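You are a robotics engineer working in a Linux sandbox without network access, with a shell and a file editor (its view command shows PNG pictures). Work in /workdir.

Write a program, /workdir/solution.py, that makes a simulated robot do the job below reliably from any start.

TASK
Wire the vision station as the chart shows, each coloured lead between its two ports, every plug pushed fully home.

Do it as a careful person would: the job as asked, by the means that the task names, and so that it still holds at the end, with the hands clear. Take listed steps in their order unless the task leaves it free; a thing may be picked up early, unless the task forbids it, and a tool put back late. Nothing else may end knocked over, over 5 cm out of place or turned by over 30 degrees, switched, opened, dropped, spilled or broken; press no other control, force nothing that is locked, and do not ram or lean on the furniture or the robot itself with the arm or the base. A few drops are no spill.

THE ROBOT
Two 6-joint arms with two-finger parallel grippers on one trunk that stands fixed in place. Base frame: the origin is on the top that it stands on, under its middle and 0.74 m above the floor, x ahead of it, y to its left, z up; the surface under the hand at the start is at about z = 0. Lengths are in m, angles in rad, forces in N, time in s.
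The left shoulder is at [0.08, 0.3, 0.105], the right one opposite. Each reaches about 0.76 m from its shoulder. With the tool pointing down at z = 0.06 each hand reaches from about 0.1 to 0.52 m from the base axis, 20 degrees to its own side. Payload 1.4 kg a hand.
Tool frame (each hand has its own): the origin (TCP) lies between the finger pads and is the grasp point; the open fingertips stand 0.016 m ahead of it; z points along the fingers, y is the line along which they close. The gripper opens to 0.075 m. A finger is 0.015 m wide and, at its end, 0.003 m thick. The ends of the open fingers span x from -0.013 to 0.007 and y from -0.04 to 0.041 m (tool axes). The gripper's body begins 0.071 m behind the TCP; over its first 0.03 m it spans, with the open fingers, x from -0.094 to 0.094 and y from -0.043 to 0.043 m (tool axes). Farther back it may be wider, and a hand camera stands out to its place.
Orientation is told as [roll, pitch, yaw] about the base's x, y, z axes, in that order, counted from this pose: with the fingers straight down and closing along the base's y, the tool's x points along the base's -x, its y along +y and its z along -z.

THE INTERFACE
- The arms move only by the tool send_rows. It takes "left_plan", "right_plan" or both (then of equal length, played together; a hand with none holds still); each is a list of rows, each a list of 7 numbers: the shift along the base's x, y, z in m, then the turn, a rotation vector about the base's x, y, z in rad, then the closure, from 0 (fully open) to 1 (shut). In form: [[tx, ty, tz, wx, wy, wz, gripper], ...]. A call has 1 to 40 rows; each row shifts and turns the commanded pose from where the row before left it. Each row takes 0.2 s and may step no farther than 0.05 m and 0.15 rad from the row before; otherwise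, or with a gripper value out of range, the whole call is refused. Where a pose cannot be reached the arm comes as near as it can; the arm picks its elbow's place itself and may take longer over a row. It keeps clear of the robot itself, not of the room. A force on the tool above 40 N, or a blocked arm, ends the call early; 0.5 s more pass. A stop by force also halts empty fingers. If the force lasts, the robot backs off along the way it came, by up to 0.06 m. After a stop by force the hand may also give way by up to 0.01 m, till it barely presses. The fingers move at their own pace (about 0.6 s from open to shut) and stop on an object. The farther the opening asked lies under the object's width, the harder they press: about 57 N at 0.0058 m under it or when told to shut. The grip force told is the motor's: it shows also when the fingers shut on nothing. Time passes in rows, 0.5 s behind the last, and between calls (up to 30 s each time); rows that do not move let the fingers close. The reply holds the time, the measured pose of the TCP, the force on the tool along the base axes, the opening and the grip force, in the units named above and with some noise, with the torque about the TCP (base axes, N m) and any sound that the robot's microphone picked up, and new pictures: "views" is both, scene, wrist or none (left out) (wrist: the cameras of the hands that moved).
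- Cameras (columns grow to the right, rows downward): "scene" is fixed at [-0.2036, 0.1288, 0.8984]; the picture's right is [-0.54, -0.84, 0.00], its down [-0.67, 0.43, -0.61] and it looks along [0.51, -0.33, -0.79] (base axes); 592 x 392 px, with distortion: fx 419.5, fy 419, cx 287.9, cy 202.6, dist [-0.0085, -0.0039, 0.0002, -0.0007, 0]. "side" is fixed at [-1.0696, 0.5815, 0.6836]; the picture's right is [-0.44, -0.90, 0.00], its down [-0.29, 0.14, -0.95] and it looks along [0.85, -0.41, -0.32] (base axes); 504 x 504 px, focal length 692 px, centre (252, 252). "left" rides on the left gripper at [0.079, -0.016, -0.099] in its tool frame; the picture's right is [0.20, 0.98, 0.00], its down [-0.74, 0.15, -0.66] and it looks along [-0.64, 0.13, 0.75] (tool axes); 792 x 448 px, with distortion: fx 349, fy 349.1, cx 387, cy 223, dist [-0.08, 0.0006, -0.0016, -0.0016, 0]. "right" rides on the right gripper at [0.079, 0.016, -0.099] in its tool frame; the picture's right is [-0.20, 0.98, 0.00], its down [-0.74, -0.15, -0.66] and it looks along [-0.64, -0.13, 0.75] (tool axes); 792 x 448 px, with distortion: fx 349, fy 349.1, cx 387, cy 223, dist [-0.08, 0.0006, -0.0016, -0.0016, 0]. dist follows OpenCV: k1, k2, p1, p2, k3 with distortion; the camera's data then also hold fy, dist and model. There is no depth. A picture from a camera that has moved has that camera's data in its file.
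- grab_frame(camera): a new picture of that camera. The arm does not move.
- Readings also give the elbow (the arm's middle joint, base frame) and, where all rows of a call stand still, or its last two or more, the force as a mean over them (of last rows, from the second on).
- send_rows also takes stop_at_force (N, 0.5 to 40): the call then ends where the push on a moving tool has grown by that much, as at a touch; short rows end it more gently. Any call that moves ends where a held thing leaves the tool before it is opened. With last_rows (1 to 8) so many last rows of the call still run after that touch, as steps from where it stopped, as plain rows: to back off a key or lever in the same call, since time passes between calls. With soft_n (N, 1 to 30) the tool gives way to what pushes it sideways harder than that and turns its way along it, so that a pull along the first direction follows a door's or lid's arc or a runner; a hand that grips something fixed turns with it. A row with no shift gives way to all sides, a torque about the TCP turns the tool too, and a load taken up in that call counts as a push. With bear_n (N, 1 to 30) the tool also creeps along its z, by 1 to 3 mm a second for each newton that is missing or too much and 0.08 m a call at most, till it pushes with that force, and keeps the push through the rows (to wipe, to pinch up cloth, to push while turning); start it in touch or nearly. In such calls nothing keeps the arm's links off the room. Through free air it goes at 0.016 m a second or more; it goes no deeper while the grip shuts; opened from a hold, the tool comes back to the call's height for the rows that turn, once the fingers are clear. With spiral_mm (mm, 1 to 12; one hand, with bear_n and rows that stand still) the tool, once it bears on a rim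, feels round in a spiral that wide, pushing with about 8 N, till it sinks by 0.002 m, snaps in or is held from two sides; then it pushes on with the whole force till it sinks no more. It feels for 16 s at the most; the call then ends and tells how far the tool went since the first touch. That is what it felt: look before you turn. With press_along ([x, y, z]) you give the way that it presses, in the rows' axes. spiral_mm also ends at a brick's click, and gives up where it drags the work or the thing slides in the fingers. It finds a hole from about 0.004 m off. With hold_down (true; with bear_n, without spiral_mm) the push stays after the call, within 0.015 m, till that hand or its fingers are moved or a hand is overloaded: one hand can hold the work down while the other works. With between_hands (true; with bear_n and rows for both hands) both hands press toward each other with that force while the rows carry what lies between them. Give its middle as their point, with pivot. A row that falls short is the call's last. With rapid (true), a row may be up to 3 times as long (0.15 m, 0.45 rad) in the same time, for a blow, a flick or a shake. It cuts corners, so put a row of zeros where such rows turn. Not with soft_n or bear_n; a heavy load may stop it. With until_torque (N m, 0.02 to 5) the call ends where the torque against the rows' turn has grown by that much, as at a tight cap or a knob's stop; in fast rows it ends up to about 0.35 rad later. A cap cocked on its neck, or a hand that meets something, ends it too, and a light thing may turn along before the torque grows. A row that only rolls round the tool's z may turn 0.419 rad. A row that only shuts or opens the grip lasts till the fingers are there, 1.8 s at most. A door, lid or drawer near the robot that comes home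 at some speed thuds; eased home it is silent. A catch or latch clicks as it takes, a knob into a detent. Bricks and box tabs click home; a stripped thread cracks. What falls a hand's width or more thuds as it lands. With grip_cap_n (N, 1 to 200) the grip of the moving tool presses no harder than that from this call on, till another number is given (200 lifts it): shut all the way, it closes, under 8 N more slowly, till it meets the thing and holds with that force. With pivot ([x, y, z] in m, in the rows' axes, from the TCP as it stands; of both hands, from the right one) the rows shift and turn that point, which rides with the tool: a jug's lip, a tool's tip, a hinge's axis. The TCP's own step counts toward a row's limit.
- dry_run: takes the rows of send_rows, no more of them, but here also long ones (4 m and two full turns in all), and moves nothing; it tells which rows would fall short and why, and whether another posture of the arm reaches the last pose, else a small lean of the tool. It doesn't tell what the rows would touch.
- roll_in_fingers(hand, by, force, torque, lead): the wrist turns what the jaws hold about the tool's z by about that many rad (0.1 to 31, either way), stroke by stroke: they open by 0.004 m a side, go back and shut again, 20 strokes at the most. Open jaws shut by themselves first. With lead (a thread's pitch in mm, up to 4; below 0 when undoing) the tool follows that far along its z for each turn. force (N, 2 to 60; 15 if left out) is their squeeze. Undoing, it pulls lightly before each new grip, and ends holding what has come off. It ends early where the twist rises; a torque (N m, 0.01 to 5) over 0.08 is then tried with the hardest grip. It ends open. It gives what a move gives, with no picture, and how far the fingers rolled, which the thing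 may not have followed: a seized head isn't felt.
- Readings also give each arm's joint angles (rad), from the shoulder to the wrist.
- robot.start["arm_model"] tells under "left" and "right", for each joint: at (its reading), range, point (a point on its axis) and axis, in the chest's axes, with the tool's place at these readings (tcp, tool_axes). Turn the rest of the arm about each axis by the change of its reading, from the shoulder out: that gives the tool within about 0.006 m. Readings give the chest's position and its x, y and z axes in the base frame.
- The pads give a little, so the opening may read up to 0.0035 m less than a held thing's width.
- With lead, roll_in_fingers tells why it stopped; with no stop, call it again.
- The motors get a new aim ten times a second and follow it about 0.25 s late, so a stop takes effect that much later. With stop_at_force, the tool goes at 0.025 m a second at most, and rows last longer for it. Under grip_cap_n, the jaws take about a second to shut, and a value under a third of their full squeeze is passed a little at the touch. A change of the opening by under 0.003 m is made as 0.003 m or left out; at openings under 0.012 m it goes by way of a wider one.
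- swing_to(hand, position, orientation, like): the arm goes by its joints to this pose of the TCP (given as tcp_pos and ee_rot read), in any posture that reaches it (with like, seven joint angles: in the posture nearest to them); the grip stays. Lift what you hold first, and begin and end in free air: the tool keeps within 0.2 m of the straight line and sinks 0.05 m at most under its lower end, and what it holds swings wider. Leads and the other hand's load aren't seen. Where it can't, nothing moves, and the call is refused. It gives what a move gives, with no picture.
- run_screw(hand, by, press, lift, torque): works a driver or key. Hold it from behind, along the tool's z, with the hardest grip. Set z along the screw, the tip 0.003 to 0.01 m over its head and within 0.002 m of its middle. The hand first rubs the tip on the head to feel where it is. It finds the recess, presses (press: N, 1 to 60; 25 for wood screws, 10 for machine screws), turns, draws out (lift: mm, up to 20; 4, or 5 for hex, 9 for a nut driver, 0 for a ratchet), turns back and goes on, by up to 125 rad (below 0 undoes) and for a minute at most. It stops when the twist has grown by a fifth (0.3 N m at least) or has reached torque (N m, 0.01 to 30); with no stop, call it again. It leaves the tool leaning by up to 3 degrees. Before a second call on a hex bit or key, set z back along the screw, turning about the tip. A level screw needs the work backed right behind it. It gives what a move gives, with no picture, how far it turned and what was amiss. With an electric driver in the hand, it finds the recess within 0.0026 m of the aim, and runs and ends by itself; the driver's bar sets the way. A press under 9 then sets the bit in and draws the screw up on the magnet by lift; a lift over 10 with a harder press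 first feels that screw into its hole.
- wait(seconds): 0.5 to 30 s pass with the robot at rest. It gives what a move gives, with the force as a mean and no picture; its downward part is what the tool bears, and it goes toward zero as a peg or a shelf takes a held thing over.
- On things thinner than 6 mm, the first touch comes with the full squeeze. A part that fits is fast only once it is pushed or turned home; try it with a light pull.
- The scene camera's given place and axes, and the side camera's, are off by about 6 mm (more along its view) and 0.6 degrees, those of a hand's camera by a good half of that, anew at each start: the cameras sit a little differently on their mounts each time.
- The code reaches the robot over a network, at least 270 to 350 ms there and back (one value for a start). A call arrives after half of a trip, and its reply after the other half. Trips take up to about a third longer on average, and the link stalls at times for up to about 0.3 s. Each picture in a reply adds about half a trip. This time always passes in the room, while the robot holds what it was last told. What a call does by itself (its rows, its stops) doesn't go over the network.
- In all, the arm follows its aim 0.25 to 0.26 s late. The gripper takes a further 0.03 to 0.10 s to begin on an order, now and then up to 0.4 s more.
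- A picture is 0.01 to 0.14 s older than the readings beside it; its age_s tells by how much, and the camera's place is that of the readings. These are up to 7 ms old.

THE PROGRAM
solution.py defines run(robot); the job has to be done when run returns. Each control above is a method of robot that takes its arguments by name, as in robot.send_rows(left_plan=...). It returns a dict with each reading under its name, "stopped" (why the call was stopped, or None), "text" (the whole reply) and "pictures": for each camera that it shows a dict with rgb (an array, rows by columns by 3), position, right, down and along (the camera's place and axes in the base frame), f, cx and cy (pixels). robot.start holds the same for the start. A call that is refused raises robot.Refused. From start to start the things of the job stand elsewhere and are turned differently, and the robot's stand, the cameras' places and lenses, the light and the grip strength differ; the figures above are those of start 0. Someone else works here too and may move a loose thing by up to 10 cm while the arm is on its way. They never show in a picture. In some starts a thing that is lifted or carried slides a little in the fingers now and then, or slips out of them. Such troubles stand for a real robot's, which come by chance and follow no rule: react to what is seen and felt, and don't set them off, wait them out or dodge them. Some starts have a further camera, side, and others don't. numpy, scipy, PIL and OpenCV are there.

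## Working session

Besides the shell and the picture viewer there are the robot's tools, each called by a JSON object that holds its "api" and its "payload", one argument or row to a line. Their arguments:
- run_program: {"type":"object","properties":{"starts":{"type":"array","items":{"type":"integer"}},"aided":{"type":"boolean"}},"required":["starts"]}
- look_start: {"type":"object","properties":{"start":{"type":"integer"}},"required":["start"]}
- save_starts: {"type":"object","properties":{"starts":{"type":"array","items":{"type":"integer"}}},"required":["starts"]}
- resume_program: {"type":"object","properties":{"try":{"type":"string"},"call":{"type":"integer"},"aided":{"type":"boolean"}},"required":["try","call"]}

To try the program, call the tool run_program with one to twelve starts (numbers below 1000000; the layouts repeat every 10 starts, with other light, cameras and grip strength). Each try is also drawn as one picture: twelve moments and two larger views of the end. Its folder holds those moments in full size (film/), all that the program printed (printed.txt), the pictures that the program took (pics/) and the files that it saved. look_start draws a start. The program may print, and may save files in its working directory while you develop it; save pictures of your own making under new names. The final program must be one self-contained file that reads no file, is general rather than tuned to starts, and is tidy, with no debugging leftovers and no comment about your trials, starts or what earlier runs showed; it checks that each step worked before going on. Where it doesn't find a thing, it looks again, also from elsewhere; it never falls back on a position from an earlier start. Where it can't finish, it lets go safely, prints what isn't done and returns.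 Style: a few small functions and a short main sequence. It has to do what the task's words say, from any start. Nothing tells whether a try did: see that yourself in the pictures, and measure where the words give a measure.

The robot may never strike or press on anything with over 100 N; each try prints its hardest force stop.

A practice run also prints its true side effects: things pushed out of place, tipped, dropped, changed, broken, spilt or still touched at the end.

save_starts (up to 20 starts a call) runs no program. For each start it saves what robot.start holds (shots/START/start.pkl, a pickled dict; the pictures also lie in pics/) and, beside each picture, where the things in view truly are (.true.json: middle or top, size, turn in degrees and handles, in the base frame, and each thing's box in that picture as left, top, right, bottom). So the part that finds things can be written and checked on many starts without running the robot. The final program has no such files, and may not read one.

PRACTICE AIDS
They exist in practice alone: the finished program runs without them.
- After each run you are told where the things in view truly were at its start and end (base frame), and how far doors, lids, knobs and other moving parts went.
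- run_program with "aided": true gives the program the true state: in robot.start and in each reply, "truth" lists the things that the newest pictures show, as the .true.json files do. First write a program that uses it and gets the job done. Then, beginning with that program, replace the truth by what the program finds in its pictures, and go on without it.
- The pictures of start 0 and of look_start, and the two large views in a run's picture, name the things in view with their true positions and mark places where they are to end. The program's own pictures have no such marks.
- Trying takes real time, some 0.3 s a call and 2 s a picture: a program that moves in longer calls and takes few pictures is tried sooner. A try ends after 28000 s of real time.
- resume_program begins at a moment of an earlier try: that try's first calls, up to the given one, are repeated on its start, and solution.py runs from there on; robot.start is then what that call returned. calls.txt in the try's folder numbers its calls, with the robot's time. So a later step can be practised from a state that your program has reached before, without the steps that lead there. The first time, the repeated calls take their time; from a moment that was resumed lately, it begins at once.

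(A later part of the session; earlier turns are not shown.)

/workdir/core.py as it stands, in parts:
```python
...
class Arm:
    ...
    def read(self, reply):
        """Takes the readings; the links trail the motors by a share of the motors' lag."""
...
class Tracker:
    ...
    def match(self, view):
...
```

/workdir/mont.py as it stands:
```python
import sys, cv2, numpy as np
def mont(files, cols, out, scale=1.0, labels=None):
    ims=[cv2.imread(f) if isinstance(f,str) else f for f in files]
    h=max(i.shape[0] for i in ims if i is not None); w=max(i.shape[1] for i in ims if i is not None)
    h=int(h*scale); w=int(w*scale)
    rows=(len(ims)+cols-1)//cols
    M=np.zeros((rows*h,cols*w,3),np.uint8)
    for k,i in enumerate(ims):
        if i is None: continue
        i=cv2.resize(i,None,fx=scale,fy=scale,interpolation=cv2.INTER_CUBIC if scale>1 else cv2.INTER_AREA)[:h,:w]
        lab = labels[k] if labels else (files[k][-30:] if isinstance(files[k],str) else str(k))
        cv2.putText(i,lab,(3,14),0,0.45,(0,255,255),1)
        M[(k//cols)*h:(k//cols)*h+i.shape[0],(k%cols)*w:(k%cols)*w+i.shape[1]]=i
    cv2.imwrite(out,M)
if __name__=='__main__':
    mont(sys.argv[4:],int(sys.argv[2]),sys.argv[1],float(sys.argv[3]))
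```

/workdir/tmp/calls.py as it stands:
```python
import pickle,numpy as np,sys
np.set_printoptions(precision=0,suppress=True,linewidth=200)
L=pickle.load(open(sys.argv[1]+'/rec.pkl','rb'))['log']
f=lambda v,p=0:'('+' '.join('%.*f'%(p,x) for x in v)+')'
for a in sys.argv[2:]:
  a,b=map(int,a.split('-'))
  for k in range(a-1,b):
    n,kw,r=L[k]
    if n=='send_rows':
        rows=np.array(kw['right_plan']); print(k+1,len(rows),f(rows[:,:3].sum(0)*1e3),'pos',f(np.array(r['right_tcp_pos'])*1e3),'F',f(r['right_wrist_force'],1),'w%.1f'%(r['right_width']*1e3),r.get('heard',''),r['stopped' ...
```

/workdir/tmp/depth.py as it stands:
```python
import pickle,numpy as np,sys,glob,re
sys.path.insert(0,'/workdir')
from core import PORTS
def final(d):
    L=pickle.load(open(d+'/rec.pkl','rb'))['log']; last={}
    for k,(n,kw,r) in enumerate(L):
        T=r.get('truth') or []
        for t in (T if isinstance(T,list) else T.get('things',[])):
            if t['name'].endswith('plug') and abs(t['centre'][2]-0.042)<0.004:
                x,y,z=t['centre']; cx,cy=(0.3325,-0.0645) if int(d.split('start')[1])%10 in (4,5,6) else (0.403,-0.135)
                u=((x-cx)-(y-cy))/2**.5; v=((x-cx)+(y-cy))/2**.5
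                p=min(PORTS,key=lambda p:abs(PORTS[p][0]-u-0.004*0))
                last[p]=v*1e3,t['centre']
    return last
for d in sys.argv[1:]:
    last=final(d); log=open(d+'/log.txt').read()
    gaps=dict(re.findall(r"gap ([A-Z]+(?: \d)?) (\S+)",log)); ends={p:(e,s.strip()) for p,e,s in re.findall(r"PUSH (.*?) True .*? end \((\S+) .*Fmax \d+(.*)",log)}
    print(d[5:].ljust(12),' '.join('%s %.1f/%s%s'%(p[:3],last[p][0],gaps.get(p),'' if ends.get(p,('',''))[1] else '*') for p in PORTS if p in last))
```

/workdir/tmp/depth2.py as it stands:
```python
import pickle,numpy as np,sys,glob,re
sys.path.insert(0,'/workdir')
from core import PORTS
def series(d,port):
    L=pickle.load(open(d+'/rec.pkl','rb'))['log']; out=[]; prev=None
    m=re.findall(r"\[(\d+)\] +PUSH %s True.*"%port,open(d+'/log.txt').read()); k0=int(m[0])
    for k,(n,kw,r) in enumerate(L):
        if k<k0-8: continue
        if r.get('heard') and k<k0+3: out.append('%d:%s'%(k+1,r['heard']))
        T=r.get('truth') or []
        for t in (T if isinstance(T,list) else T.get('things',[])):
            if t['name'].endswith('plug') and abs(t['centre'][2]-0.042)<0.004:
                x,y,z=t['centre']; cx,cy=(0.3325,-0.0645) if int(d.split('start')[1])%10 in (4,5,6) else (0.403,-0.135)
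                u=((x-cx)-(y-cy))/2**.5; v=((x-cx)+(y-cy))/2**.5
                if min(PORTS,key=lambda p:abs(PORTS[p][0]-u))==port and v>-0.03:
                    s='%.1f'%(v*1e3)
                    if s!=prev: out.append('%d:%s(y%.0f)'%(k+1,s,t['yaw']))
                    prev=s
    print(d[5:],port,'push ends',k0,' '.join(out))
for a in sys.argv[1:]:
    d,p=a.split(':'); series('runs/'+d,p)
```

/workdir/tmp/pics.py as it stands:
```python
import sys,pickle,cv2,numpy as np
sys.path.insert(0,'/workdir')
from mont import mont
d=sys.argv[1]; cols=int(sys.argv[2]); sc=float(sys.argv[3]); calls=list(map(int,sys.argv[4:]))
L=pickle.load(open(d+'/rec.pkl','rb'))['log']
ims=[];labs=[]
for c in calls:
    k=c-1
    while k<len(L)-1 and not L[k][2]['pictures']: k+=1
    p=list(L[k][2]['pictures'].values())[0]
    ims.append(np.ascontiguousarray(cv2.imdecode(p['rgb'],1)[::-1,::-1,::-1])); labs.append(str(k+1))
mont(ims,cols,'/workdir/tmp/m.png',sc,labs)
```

View /workdir/runs/022_start6/film.png

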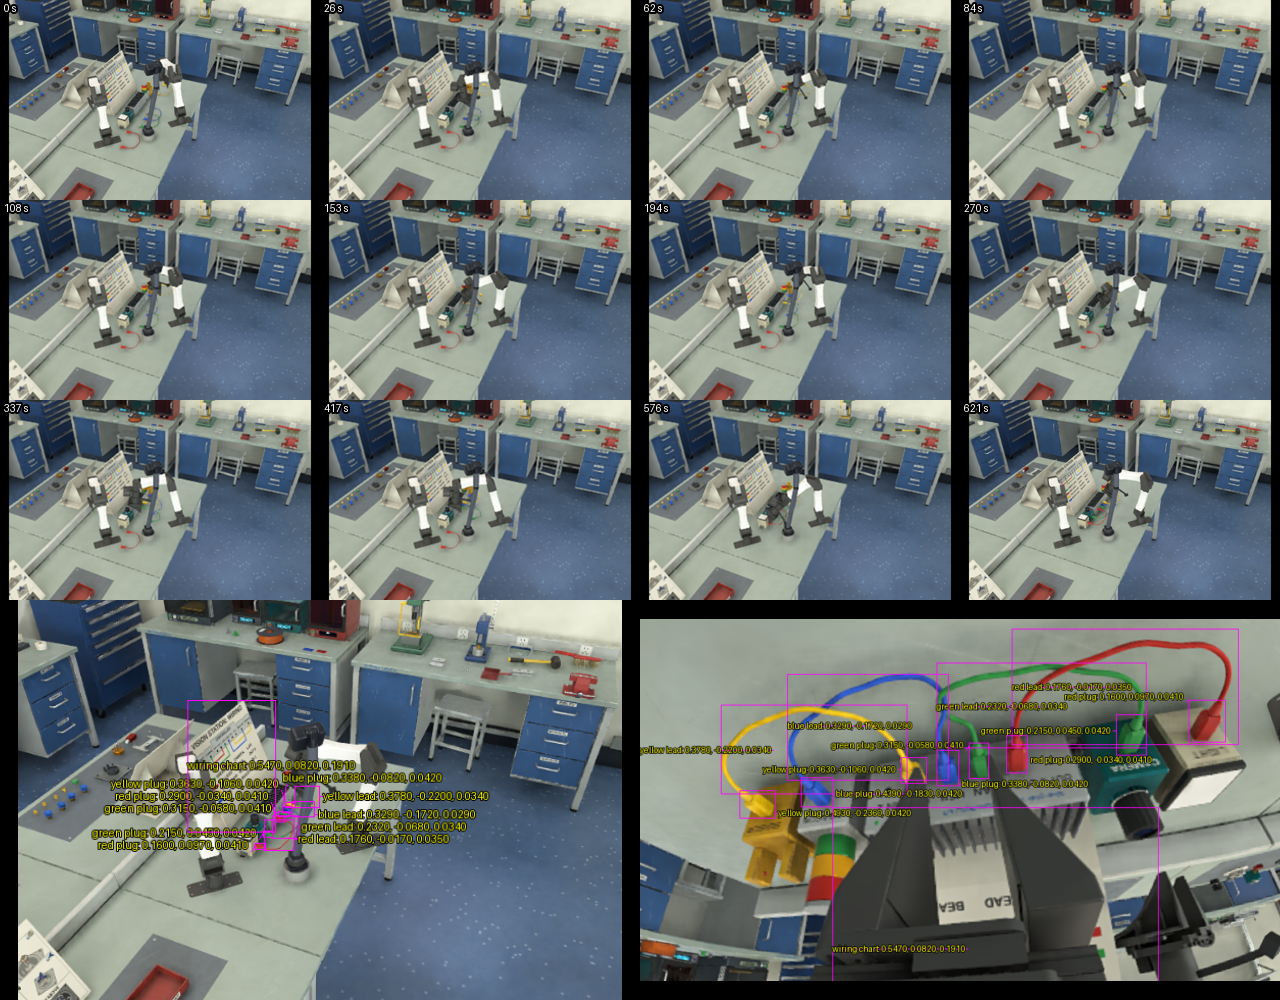

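```bash
cd /workdir; python tmp/depth2.py 022_start6:LAN 022_start1:USB 022_start7:USB 022_start9:USB; python tmp/calls.py runs/022_start6 223-232 2>&1 | cut -c1-220; python - <<'E'
import pickle
L=pickle.load(open('runs/022_start6/rec.pkl','rb'))['log']
for k,(n,kw,r) in enumerate(L):
    if r and r.get('stopped'): print(k+1,r['text'][:900])
E
```

```text
022_start6 LAN push ends 231 224:-9.9(y-45) 225:-9.2(y-45) 226:-8.5(y-45) 227:-7.8(y-45) 232:-7.1(y-45) 249:-7.8(y-45)
022_start1 USB push ends 416 409:-8.5(y-45)
022_start7 USB push ends 128 121:-8.5(y-45) 124:-7.8(y-45)
022_start9 USB push ends 70 63:-12.7(y-45) 64:-10.6(y-45) 65:-9.9(y-45) 66:-8.5(y-45) 88:-7.8(y-45)
223 2 (9 9 19) pos (312 -65 46) F (-14.0 -15.1 0.5) w15.9   
225 2 (8 9 21) pos (313 -64 46) F (-17.2 -15.2 -0.1) w15.9   
227 2 (6 6 22) pos (312 -68 43) F (2.0 2.9 -4.9) w15.9  stopped in row 2 (right hand): the arm was blocked; the commanded pose is now the measured one 
230 2 (-0 -0 1) pos (312 -68 43) F (-1.3 -0.8 -2.8) w15.9   
232 3 (0 0 0) pos (312 -66 44) F (-1.0 -0.7 -1.1) w26.0   
124 clock: 158.2
left_tcp_pos: [0.3055, 0.2954, 0.1341]
left_ee_rot: [-0.009, 0.009, 0.002]
left_wrist_force: [0.0, 0.8, 0.0]
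left_torque: [-0.06, -0.01, -0.01]
left_width: 0.075
left_finger_force: 0.0
left_joint angles: [0.01, 0.073, 0.0, 1.716, 1.361, 1.562, 0.012]
left_elbow: [0.0991, 0.3, 0.368]
right_tcp_pos: [0.359, -0.1148, 0.0451]
right_ee_rot: [0.03, -0.621, 0.806]
right_wrist_force: [1.4, 1.0, -3.8]
right_torque: [-0.2, 0.13, 0.04]
right_width: 0.0159
right_finger_force: 59.8
right_joint angles: [0.487, 0.009, 0.0, 2.217, 0.326, 1.358, -0.265]
right_elbow: [0.0799, -0.2891, 0.3689]
right joints allow a turn about the tool's z of: [2.443, -1.745]
chest position: [-0.0001, -0.0, 0.1052]
chest axes: [[1.0, 0.0, -0.0001], [0.0, 1.0, 0.0], [0.0001, 0.0, 1.0]]
stops so far: 1
stopped in row 2 (right hand): the arm was blocked; the commanded pose is now the measured one
227 clock: 286.5
left_tcp_pos: [0.3055, 0.2953, 0.1341]
left_ee_rot: [-0.009, 0.009, 0.0]
left_wrist_force: [-0.6, 0.6, -0.2]
left_torque: [0.01, 0.01, -0.02]
left_width: 0.075
left_finger_force: 0.1
left_joint angles: [0.01, 0.073, 0.0, 1.716, 1.361, 1.562, 0.012]
left_elbow: [0.0991, 0.3, 0.368]
right_tcp_pos: [0.3121, -0.0678, 0.0429]
right_ee_rot: [0.009, -0.693, 0.799]
right_wrist_force: [2.0, 2.9, -4.9]
right_torque: [-0.33, 0.17, 0.1]
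right_width: 0.0159
right_finger_force: 59.9
right_joint angles: [0.723, -0.086, 0.0, 2.356, 0.18, 1.513, -0.059]
right_elbow: [0.058, -0.302, 0.3679]
right joints allow a turn about the tool's z of: [2.094, -2.094]
chest position: [-0.0001, 0.0001, 0.1052]
chest axes: [[1.0, 0.0001, -0.0001], [-0.0001, 1.0, 0.0], [0.0001, 0.0, 1.0]]
stops so far: 2
stopped in row 2 (right hand): the arm was blocked; the commanded pose is now the measured one
398 clock: 524.0
left_tcp_pos: [0.3055, 0.2953, 0.1341]
left_ee_rot: [-0.009, 0.009, 0.0]
left_wrist_force: [-0.6, 0.3, -1.0]
left_torque: [0.03, 0.0, 0.01]
left_width: 0.075
left_finger_force: 0.1
left_joint angles: [0.01, 0.073, 0.0, 1.716, 1.361, 1.562, 0.012]
left_elbow: [0.0991, 0.3, 0.368]
right_tcp_pos: [0.2832, -0.0508, 0.0444]
right_ee_rot: [0.012, -0.449, 0.794]
right_wrist_force: [0.9, 2.8, -0.8]
right_torque: [-0.35, 0.21, 0.02]
right_width: 0.0161
right_finger_force: 60.4
right_joint angles: [0.838, 0.051, 0.0, 2.119, 0.524, 1.576, 0.038]
right_elbow: [0.082, -0.275, 0.3689]
right joints allow a turn about the tool's z of: [2.094, -2.094]
chest position: [-0.0001, -0.0, 0.1052]
chest axes: [[1.0, 0.0, 0.0], [0.0, 1.0, 0.0], [0.0, 0.0, 1.0]]
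stops so far: 3, the hardest at 52 N
stopped in row 6 (right hand): the force on the tool passed its limit at 52 N (the readings are from af
```

```bash
cd /workdir; python tmp/depth.py runs/018_start* runs/019_start* runs/020_start* runs/021_start* 2>&1 | cut -c1-150; grep -h "PUSH" runs/0{18,19,20,21,22}_start*/log.txt | grep -v snap | cut -c1-130
```

```text
018_start1   LIG -7.8/-0.6 CAM -6.4/1.1 LAN -5.7/-0.5 USB -8.5/-0.2 BEA -8.5/0.9
018_start4   LIG -19.1/inf* CAM -6.4/0.4 OUT -8.5/-0.0 LAN -6.4/0.0 USB -7.8/-0.5 IN  -9.2/2.7 BEA -8.5/-0.5 SEN -7.8/1.0
018_start5   LIG -14.1/inf* CAM -6.4/0.5 OUT -7.8/-0.1 LAN -5.7/-0.4* USB -8.5/0.1 IN  -7.8/-0.6 BEA -8.5/-0.3 SEN -7.8/-0.0
018_start9   LIG -8.5/2.2 CAM -6.4/0.4 OUT -8.5/0.6 LAN -5.7/-0.7 USB -7.8/-0.0 IN  -8.5/-0.3 BEA -8.5/0.2 SEN -8.5/0.1
019_start1   LIG -7.8/1.1 CAM -6.4/1.4 OUT -7.8/0.5 LAN -5.7/-0.1 USB -7.8/-0.1 IN  -7.8/0.2 BEA -8.5/0.1 SEN -7.8/1.0
019_start2   LIG -7.8/-1.0 CAM -6.4/-0.9* OUT -7.8/-0.7 LAN -7.1/0.5 USB -7.8/-0.4 IN  -8.5/-0.3 BEA -8.5/0.0 SEN -7.8/-0.5
019_start4   LIG -7.8/-1.5 CAM -6.4/0.3 OUT -7.8/-0.2 LAN -6.4/-0.6 USB -8.5/-0.5 IN  -7.8/-0.4 BEA -8.5/-0.3 SEN -8.5/0.3
019_start8   LIG -7.8/-0.1 CAM -6.4/0.4 OUT -9.2/0.9 LAN -7.1/0.5 USB -7.8/-0.4 IN  -7.8/0.6 BEA -8.5/-0.2 SEN -7.8/0.3
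020_start0   LIG -7.8/0.2 CAM -6.4/0.5 OUT -7.8/-0.2 LAN -5.7/-0.5 USB -7.8/-0.1 IN  -7.8/0.1 BEA -8.5/0.3 SEN -7.8/0.7
020_start3   LIG -7.8/-0.5 CAM -6.4/0.6 OUT -7.8/-0.7 LAN -5.7/-0.7 USB -8.5/-0.4* IN  -8.5/-0.4 BEA -8.5/0.0 SEN -8.5/-0.2
020_start5   LIG -7.8/-0.7 CAM -5.7/-0.0 OUT -8.5/0.0 LAN -5.7/-0.6* USB -8.5/-0.4 IN  -7.8/-0.6 BEA -8.5/-0.3* SEN -7.8/-0.1
020_start6   CAM -6.4/None LAN -6.4/None* USB -23.3/inf* BEA -8.5/None
020_start7   LIG -7.8/0.5 CAM -6.4/0.8* OUT -7.8/-0.3 LAN -6.4/-0.9 USB -7.8/0.7 IN  -7.8/-0.4 BEA -8.5/0.7 SEN -8.5/1.0
021_start14  LIG -7.8/-1.2 CAM -6.4/1.0 OUT -7.8/-0.3 LAN -6.4/-0.8 USB -8.5/-0.8* IN  -9.2/1.8 BEA -8.5/-0.5 SEN -8.5/-0.8
021_start15  LIG -7.8/-2.2 CAM -6.4/0.0 OUT -7.8/-0.4 LAN -7.1/0.7 USB -9.2/1.1 IN  -7.8/-0.2 BEA -8.5/0.6 SEN -7.8/-0.1
021_start16  CAM -6.4/-0.0 LAN -6.4/-0.3 USB -8.5/0.1 IN  -7.8/-0.4 BEA -8.5/0.2 SEN -8.5/0.5
021_start17  LIG -7.8/-1.1 CAM -6.4/-0.7 OUT -7.8/-0.3 LAN -7.1/0.7 USB -7.8/-0.3 IN  -8.5/-0.5 BEA -8.5/0.2 SEN -7.8/-0.3
021_start19  LIG -8.5/1.5 CAM -7.8/2.2 OUT -9.2/0.9 LAN -6.4/-0.6 USB -7.8/-0.6 IN  -8.5/-0.0 BEA -7.8/-0.5 SEN -8.5/1.0
021_start6   CAM -6.4/1.1 LAN -8.5/2.1 USB -8.5/-0.5 IN  -7.8/0.3 BEA -8.5/0.1 SEN -7.8/0.5
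[257]   PUSH LIGHT False aimed (-7.2 0.3 0.4) end (-2.6 1.3 1.6) steps 25 light 17 Fmax 12 
[314]   PUSH LIGHT False aimed (-7.9 -0.6 -1.1) end (-3.2 3.3 1.6) steps 25 light 23 Fmax 9 
[369]   PUSH LIGHT False aimed (-8.8 -2.9 -0.3) end (-4.6 2.2 1.8) steps 25 light 25 Fmax 7 
[453]   PUSH LIGHT False aimed (-6.4 0.6 -0.5) end (-3.8 2.2 1.1) steps 25 light 17 Fmax 12 
[510]   PUSH LIGHT False aimed (-7.4 -0.8 -0.6) end (-3.8 1.8 1.8) steps 25 light 22 Fmax 7 
[567]   PUSH LIGHT False aimed (-6.8 1.4 -0.3) end (-5.8 2.9 1.0) steps 25 light 18 Fmax 18 
[671]   PUSH LIGHT False aimed (-7.6 1.1 -1.0) end (-3.6 1.3 1.1) steps 25 light 14 Fmax 11 
[728]   PUSH LIGHT False aimed (-7.0 0.7 0.8) end (-4.1 1.9 1.7) steps 25 light 22 Fmax 9 
[785]   PUSH LIGHT False aimed (-6.7 0.6 -0.2) end (-4.5 3.3 1.1) steps 25 light 19 Fmax 12 
[871]   PUSH LIGHT False aimed (-7.8 -0.2 -0.7) end (-3.9 1.6 0.9) steps 25 light 17 Fmax 11 
[928]   PUSH LIGHT False aimed (-7.7 -1.8 1.4) end (-5.2 2.2 1.3) steps 25 light 22 Fmax 8 
[985]   PUSH LIGHT False aimed (-7.1 -0.4 0.0) end (-5.2 2.2 1.3) steps 25 light 23 Fmax 6 
[59]   PUSH LAN True aimed (-9.4 -0.2 0.1) end (1.3 0.1 -0.0) steps 8 light 2 Fmax 23 
[264]   PUSH LIGHT False aimed (-8.3 -1.0 0.2) end (-4.9 2.3 1.4) steps 25 light 19 Fmax 10 
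[321]   PUSH LIGHT False aimed (-7.1 -0.6 -0.5) end (-3.4 3.1 2.5) steps 25 light 21 Fmax 12 
[378]   PUSH LIGHT False aimed (-8.8 -2.0 0.4) end (-8.6 1.4 -0.6) steps 25 light 14 Fmax 13 
[605]   PUSH LIGHT False aimed (-8.3 -0.4 -0.1) end (-4.4 3.8 0.9) steps 25 light 16 Fmax 13 
[662]   PUSH LIGHT False aimed (-4.9 2.6 1.8) end (-4.5 2.7 2.0) steps 25 light 24 Fmax 6 
[719]   PUSH LIGHT False aimed (-7.7 -2.3 -0.7) end (-4.2 0.8 1.5) steps 25 light 18 Fmax 9 
[805]   PUSH LIGHT False aimed (-7.9 -1.0 -0.4) end (-3.7 1.6 1.0) steps 25 light 10 Fmax 15 
[862]   PUSH LIGHT False aimed (-12.8 -1.8 -0.7) end (-7.3 1.4 1.3) steps 25 light 22 Fmax 7 
[919]   PUSH LIGHT False aimed (-7.6 0.7 0.7) end (-4.8 4.1 1.4) steps 25 light 23 Fmax 7 
[387]   PUSH CAMERA False aimed (-12.9 -2.7 -5.7) end (-12.4 -1.9 -3.8) steps 2 light 2 Fmax 0 
[99]   PUSH CAMERA True aimed (-9.7 -1.1 -0.3) end (1.5 -0.2 -0.3) steps 8 light 2 Fmax 24 
[221]   PUSH OUT 2 False aimed (-7.5 -0.7 0.5) end (-7.4 -0.3 1.1) steps 10 light 4 Fmax 25 
[255]   PUSH OUT 2 False aimed (-8.0 -1.9 -0.5) end (-8.0 -0.4 -0.3) steps 13 light 8 Fmax 24 
[289]   PUSH OUT 2 False aimed (-7.9 -1.3 -0.5) end (-8.1 -1.0 -0.4) steps 13 light 7 Fmax 22 
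[142]   PUSH USB True aimed (-7.2 0.5 -0.3) end (-0.0 -0.1 0.3) steps 8 light 2 Fmax 19 
[55]   PUSH LAN True aimed (-9.0 0.6 0.6) end (1.4 -0.3 -0.1) steps 8 light 2 Fmax 25 
[141]   PUSH BEACON True aimed (-7.3 -0.8 -0.1) end (-0.4 -0.4 0.1) steps 8 light 2 Fmax 23 
[56]   PUSH LAN True aimed (-13.1 -0.0 -4.3) end (0.1 -0.2 -1.8) steps 9 light 3 Fmax 19 
[194]   PUSH USB False aimed (-16.2 6.7 -5.0) end (-14.2 7.7 -1.8) steps 2 light 2 Fmax 2 
[251]   PUSH USB False aimed (-11.9 6.2 -3.4) end (-12.3 5.0 -2.1) steps 25 light 22 Fmax 12 
[308]   PUSH USB False aimed (-10.4 4.6 -3.3) end (-11.1 4.6 -3.2) steps 25 light 22 Fmax 13 
[58]   PUSH CAMERA True aimed (-11.5 0.2 -1.5) end (0.0 0.3 0.3) steps 11 light 5 Fmax 27 
[147]   PUSH USB True aimed (-7.3 -1.1 -0.6) end (1.9 -0.2 -0.2) steps 11 light 5 Fmax 25 
[339]   PUSH CAMERA False aimed (-12.0 0.1 -4.7) end (-12.0 -0.5 -0.7) steps 25 light 21 Fmax 10 
[396]   PUSH CAMERA False aimed (-11.6 -3.1 -3.8) end (-13.0 0.0 -2.6) steps 25 light 21 Fmax 10 
[453]   PUSH CAMERA False aimed (-11.8 0.8 -3.4) end (-11.6 -0.0 -1.3) steps 25 light 21 Fmax 10 
[416]   PUSH USB True aimed (-7.2 -0.8 -1.6) end (0.5 -0.3 0.2) steps 12 light 6 Fmax 25 
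[231]   PUSH LAN True aimed (-12.6 0.6 -3.0) end (-0.2 -0.0 -1.1) steps 10 light 3 Fmax 23 
[128]   PUSH USB True aimed (-7.9 -0.2 0.5) end (0.5 0.3 0.1) steps 8 light 2 Fmax 21 
[70]   PUSH USB True aimed (-6.7 -0.5 0.7) end (0.8 -0.2 0.2) steps 8 light 2 Fmax 19 
```

```bash
cd /workdir; python - <<'E'
import pickle,glob,collections,re
C=collections.Counter()
for d in sorted(glob.glob('runs/02[12]_start*')):
    L=pickle.load(open(d+'/rec.pkl','rb'))['log']
    for k,(n,kw,r) in enumerate(L):
        if r and r.get('heard'):
            C[[l for l in r['text'].split('\n') if 'heard' in l][0]]+=1
print(C)
E
```

```text
Counter({'heard: snap': 87})
```

```bash
cd /workdir; awk -F'[][]' '$2>=384 && $2<=402' runs/022_start6/log.txt | cut -c1-150; python tmp/calls.py runs/022_start6 390-402 2>&1 | cut -c1-260;  python - <<'E'
import pickle,numpy as np
np.set_printoptions(precision=4,suppress=True,linewidth=150)
L=pickle.load(open('runs/022_start6/rec.pkl','rb'))['log']
for k in (394,396,397,398):
    n,kw,r=L[k-1]
    print(k,n,np.array(kw.get('right_plan',[])),r.get('right_joint angles'),r['text'].split('\n')[-1])
E
cat tmp/calls.py
```

```text
[386]     . cmd (2.0 0.0 0.0) F (-3.7 -0.7 0.1) at (-4.0 1.6 0.9 0.0 -0.2 -0.1)  15 
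[388]     . cmd (5.0 0.0 0.0) F (-4.0 0.7 -1.1) at (-2.4 0.6 -0.6 -0.0 -0.3 0.4)  14 
[390]     . cmd (8.0 0.0 0.0) F (-8.3 -1.5 0.6) at (-0.7 -0.2 -1.1 -0.2 -0.4 -0.1)  14 
[392]     . cmd (11.0 0.0 0.0) F (-14.2 0.6 0.3) at (0.6 -0.1 -1.3 -0.2 -0.2 -0.1)  14 
[394]     . cmd (14.0 0.0 0.0) F (-15.8 -1.4 -0.6) at (1.9 -0.2 -1.2 -0.5 -0.6 0.2)  14 
[396]     . cmd (17.0 0.0 0.0) F (-20.8 0.4 1.1) at (5.0 0.0 -1.2 -0.6 -0.5 0.5)  14 snap
[400]     . cmd (0.0 0.0 0.0) F (-1.1 0.6 3.8) at (3.5 -0.4 -1.2 -0.6 -7.7 -0.1)  14 snap
[400]   PUSH OUT 2 True aimed (-5.8 1.3 -0.2) end (3.5 -0.4 -1.2) steps 7 light 2 Fmax 21 snap
391 2 (14 15 15) pos (282 -51 50) F (-10.4 -9.7 0.3) w15.9   
393 2 (13 14 17) pos (283 -50 50) F (-10.1 -12.2 -0.6) w15.9   
395 2 (13 13 18) pos (286 -47 50) F (-14.9 -14.5 1.1) w15.9 snap  
397 2 (16 16 26) pos (287 -46 50) F (-18.4 -19.2 2.2) w15.9   
398 6 (-92 -92 -109) pos (283 -51 44) F (0.9 2.8 -0.8) w16.1  stopped in row 6 (right hand): the force on the tool passed its limit at 52 N (the readings are from after the stop); the commanded pose is now the measured one 
401 3 (0 0 0) pos (282 -52 44) F (-0.6 -0.1 1.3) w26.1   
402 7 (2 -4 60) pos (280 -59 90) F (-0.3 -0.2 -0.6) w26.1   
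394 grab_frame [] None taken
396 grab_frame [] None taken
397 send_rows [[ 0.0083  0.0083  0.0128  0.0461 -0.0416 -0.0034  1.    ]
 [ 0.0078  0.0077  0.0134  0.0462 -0.0415 -0.0033  1.    ]] [0.834, 0.024, 0.0, 2.14, 0.475, 1.567, 0.056] stops so far: 2
398 send_rows [[-0.0126 -0.0122 -0.0235 -0.0749  0.0726  0.0028  1.    ]
 [-0.0139 -0.0137 -0.0216 -0.0748  0.0727  0.0025  1.    ]
 [-0.0151 -0.015  -0.0196 -0.0748  0.0727  0.0023  1.    ]
 [-0.0161 -0.0162 -0.0173 -0.0747  0.0728  0.002   1.    ]
 [-0.017  -0.0172 -0.015  -0.0747  0.0728  0.0017  1.    ]
 [-0.0176 -0.018  -0.0125 -0.0747  0.0728  0.0014  1.    ]] [0.838, 0.051, 0.0, 2.119, 0.524, 1.576, 0.038] stopped in row 6 (right hand): the force on the tool passed its limit at 52 N (the readings are from after the stop); the commanded pose is now the measured one
import pickle,numpy as np,sys
np.set_printoptions(precision=0,suppress=True,linewidth=200)
L=pickle.load(open(sys.argv[1]+'/rec.pkl','rb'))['log']
f=lambda v,p=0:'('+' '.join('%.*f'%(p,x) for x in v)+')'
for a in sys.argv[2:]:
  a,b=map(int,a.split('-'))
  for k in range(a-1,b):
    n,kw,r=L[k]
    if n=='send_rows':
        rows=np.array(kw['right_plan']); print(k+1,len(rows),f(rows[:,:3].sum(0)*1e3),'pos',f(np.array(r['right_tcp_pos'])*1e3),'F',f(r['right_wrist_force'],1),'w%.1f'%(r['right_width']*1e3),r.get('heard',''),r['stopped'] or '', r['text'][r['text'].find('out of reach')-20:][:150].split('\n')[0] if 'out of reach' in r['text'] else '')
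```

```bash
cd /workdir; python - <<'E'
import pickle,glob,re,numpy as np
for d in sorted(glob.glob('runs/01[6-9]_start*')+glob.glob('runs/02*_start*')):
    try: L=pickle.load(open(d+'/rec.pkl','rb'))['log']
    except Exception as e: continue
    for k,(n,kw,r) in enumerate(L):
        if r and r.get('stopped') and 'passed' in r['stopped']:
            rows=np.array(kw['right_plan'])
            log=[l for l in open(d+'/log.txt').read().split('\n') if l and int(re.match(r'\[(\d+)',l).group(1))<=k+1][-1:] if glob.glob(d+'/log.txt') else ''
            print(d[5:],k+1,len(rows),np.round(rows[:,:3].sum(0)*1e3),r['stopped'][:80].replace('(right hand): the force on the tool passed its limit',''),log[0][:90] if log else '')
E
```

```text
017_start1 62 6 [-111.   -8.   15.] stopped in row 4  at 49 N (t 
017_start2 98 6 [ -13. -107.   15.] stopped in row 4  at 50 N (t 
017_start2 125 9 [   1. -161.   -1.] stopped in row 4  at 40 N (t 
017_start2 149 17 [ -4.   4. -40.] stopped in row 15  at 106 N  
017_start3 101 6 [  -4. -117.   13.] stopped in row 4  at 47 N (t 
017_start3 127 19 [ -5.   1. -45.] stopped in row 12  at 44 N ( 
017_start3 154 18 [ -6.   2. -46.] stopped in row 18  at 46 N ( 
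017_start3 181 18 [ -5.   1. -46.] stopped in row 10  at 45 N ( 
017_start3 474 9 [  22. -182.   -5.] stopped in row 7  at 47 N (t 
017_start3 501 16 [  3.  -2. -42.] stopped in row 13  at 47 N ( 
017_start3 528 16 [ -6.   3. -46.] stopped in row 9  at 45 N (t 
017_start3 582 18 [ -6.   2. -46.] stopped in row 8  at 42 N (t 
021_start19 458 7 [  2.  -4. -58.] stopped in row 7  at 43 N (t [455]   lay down (-203 -53 22 y40)
022_start6 398 6 [ -92.  -92. -109.] stopped in row 6  at 52 N (t [396]     . cmd (17.0 0.0 0.0) F (-20.8 0.4 1.1) at (5.0 0.0 -1.2 -0.6 -0.5 0.5)  14 snap
```

```bash
cd /workdir; python tmp/pics.py runs/022_start6 2 0.8 392 394 396 400
```

```text
(no output)
```

View /workdir/tmp/m.png

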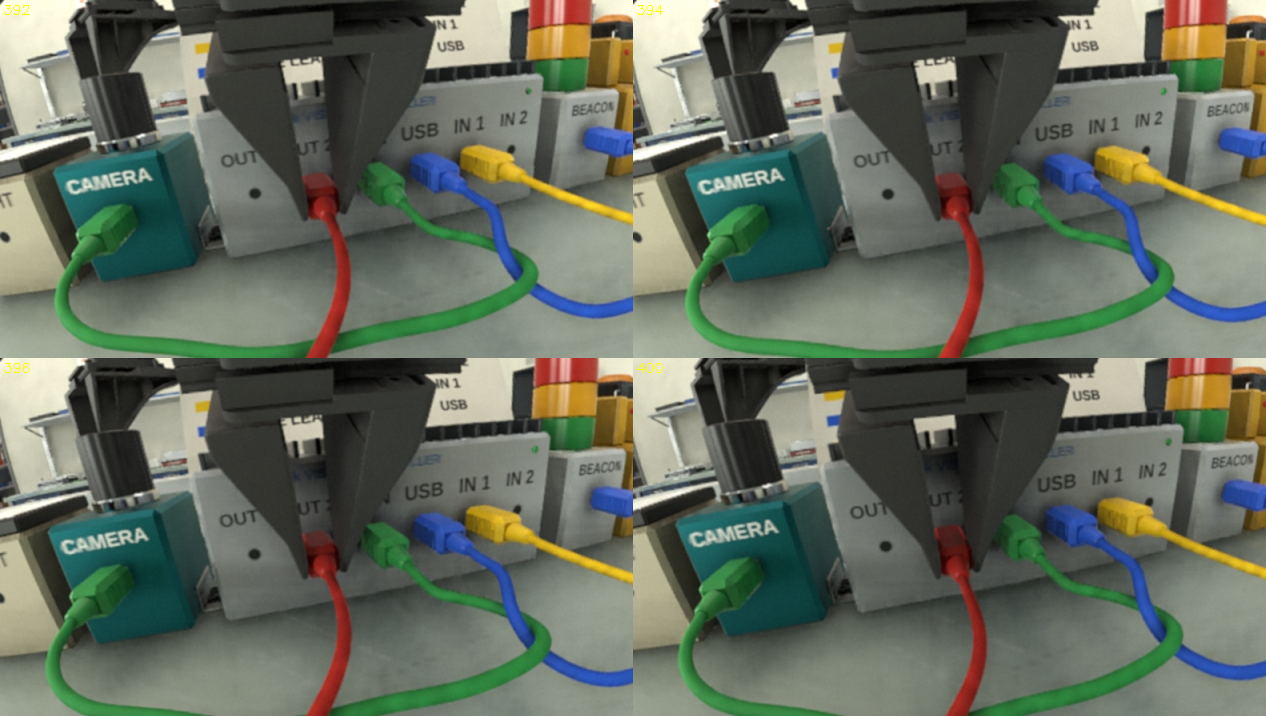

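```bash
cd /workdir; python - <<'E'
import glob,re
for d in sorted(glob.glob('runs/019_start*')+glob.glob('runs/02*_start*')):
    log=open(d+'/log.txt').read()
    print(d[5:].ljust(12),' '.join('%s:%s%s'%(p[:3],f,'' if s.strip() else '*') for p,f,s in sorted(re.findall(r"PUSH (.*?) True .*Fmax (\d+)(.*)",log))))
E
grep -h "pick" runs/022*/log.txt | awk '{print $7,$8,$9,$10}' | sort | uniq -c
```

```text
019_start1   BEA:18 CAM:16 IN :24 LAN:17 LIG:22 OUT:20 SEN:21 USB:18
019_start2   BEA:19 CAM:24* IN :22 LAN:12 LIG:18 OUT:21 SEN:16 USB:17
019_start4   BEA:17 CAM:15 IN :20 LAN:19 LIG:19 OUT:18 SEN:15 USB:17
019_start8   BEA:20 CAM:21 IN :13 LAN:14 LIG:14 OUT:16 SEN:20 USB:21
020_start0   BEA:16 CAM:20 IN :22 LAN:17 LIG:15 OUT:20 SEN:16 USB:19
020_start3   BEA:19 CAM:20 IN :21 LAN:19 LIG:18 OUT:19 SEN:22 USB:19*
020_start5   BEA:23* CAM:19 IN :21 LAN:25* LIG:22 OUT:15 SEN:17 USB:16
020_start6   BEA:19 CAM:18 LAN:19*
020_start7   BEA:18 CAM:27* IN :17 LAN:17 LIG:20 OUT:22 SEN:20 USB:18
021_start14  BEA:19 CAM:13 IN :17 LAN:22 LIG:18 OUT:18 SEN:19 USB:25*
021_start15  BEA:18 CAM:17 IN :16 LAN:13 LIG:16 OUT:17 SEN:20 USB:11
021_start16  BEA:15 CAM:19 IN :16 LAN:20 SEN:25 USB:20
021_start17  BEA:15 CAM:19 IN :16 LAN:12 LIG:17 OUT:17 SEN:19 USB:13
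021_start19  BEA:19 CAM:15 IN :16 LAN:17 LIG:16 OUT:14 SEN:12 USB:14
021_start6   BEA:18 CAM:16 IN :22 LAN:22 SEN:20 USB:20
022_start1   BEA:18 CAM:17 IN :20 LAN:19 LIG:15 OUT:16 SEN:16 USB:25*
022_start4   BEA:16 CAM:16 IN :17 LAN:16 LIG:18 OUT:17 SEN:13 USB:15
022_start5   BEA:23 CAM:17 IN :23 LAN:19 LIG:24 OUT:17 SEN:18 USB:15
022_start6   BEA:20 CAM:16 IN :25 LAN:23* LIG:15 OUT:21 SEN:16 USB:17
022_start7   BEA:19 CAM:20 IN :16 LAN:17 LIG:23 OUT:21 SEN:20 USB:21*
022_start9   BEA:23 CAM:17 IN :21 LAN:13 LIG:15 OUT:14 SEN:13 USB:19*
      1 tilt 0.1 back 22
      3 tilt 0.5 back 26
      1 tilt 0.6 back 26
      1 tilt 0.63 back 22
     37 tilt 0.65 back 22
      2 tilt 0.7 back 26
      6 tilt 0.75 back 22
      1 tilt 0.88 back 22
```

```bash
cd /workdir; cat exp7.py; cat rec.py; python - <<'E'
import pickle
for s in (6,9,4):
    print(s,sorted(pickle.load(open('runs/022_start%d/snaps.pkl'%s,'rb')))[-10:])
E
sed -n '448,456p' runs/022_start6/calls.txt | cut -c1-100
```

```text
"""dev: resume"""
import core, rec, pickle, exp6
from core import *
from exp6 import f1
def main(robot):
    h=rec.thaw(pickle.load(open('/workdir/runs/014_start0/snaps.pkl','rb'))[14],robot); arm=h.arm
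    arm.set_width(0.017)
    for port,tilts in (('BEACON',(0.5,0.65,0.75)),('SENSOR',(0.4,0.6)),('IN 1',(0.35,0.5,0.65)),('CAMERA',(0.3,0.5)),('LIGHT',(0.25,0.4))):
        for tilt in tilts:
            x=PORTS[port][0]
            if not h.go(h.before_station(x,-0.06,0.052,tilt)): continue
            h.eye.look(); y=-0.05
            for k in range(14):
                h.move(h.before_station(x,y,0.052,tilt),0.003,free=y<-0.04); h.eye.look()
                T=inv(h.eye.station())@h.eye.tool()
                if y-T[1,3]>0.007: break
                y+=0.005
            print(port,tilt,'stops at',f1(T[:3,3]*1e3),'tilt %.2f'%np.arctan2(T[1,2],-T[2,2]),'model clearance %.1f'%(1e3*h.clearance(h.eye.tool(),0.017)),'F',f1(exp6.last_force(h,port)))
            h.move(h.before_station(x,-0.06,0.052,tilt))
def run(robot): exp6.run(robot,main)
"""dev: record / replay robot calls"""
import pickle, numpy as np, cv2, os, sys
np.set_printoptions(precision=4,suppress=True,linewidth=200)
class Rec:
    def __init__(s,robot): s._r=robot; s.start=robot.start; s.Refused=robot.Refused; s.log=[]
    def __getattr__(s,n):
        def f(**kw):
            r=getattr(s._r,n)(**kw); s.log.append((n,kw,r)); return r
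        return f
    def save(s):
        def slim(r):
            r=dict(r); r['pictures']={c:{**p,'rgb':cv2.imencode('.png',p['rgb'])[1]} for c,p in (r.get('pictures') or {}).items()}; return r
        pickle.dump(dict(start=slim(s.start),log=[(n,k,slim(r)) for n,k,r in s.log]),open('rec.pkl','wb'))
class End(BaseException): pass
def fat(r):
    r=dict(r); r['pictures']={c:{**p,'rgb':cv2.imdecode(p['rgb'],1)} for c,p in r['pictures'].items()}; return r
class Replay:
    Refused=RuntimeError
    def __init__(s,d):
        L=pickle.load(open(d+'/rec.pkl','rb')); s.start=fat(L['start']); s.all=L['log']; s.log=[]
    def __getattr__(s,n):
        def f(**kw):
            k=len(s.log)
            if k>=len(s.all) or s.all[k][0]!=n: raise End((k,n))
            s.log.append((n,kw,None)); return fat(s.all[k][2])
        return f
def freeze(hand):
    robot=hand.arm.robot; hand.arm.robot=None; b=pickle.dumps(hand); hand.arm.robot=robot; return b
def thaw(b,robot):
    hand=pickle.loads(b); hand.arm.robot=robot; return hand
6 [402, 419, 451, 454, 457, 460, 466, 469, 472, 475]
9 [381, 397, 425, 428, 431, 434, 437, 440, 443, 446]
4 [337, 353, 384, 387, 390, 393, 396, 399, 402, 405]
448 586.9 s send_rows
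449 587.2 s grab_frame
450 589.1 s send_rows
451 591.3 s send_rows
452 591.6 s dry_run
453 593.6 s send_rows
454 594.0 s grab_frame
455 594.6 s dry_run
456 596.2 s send_rows
```

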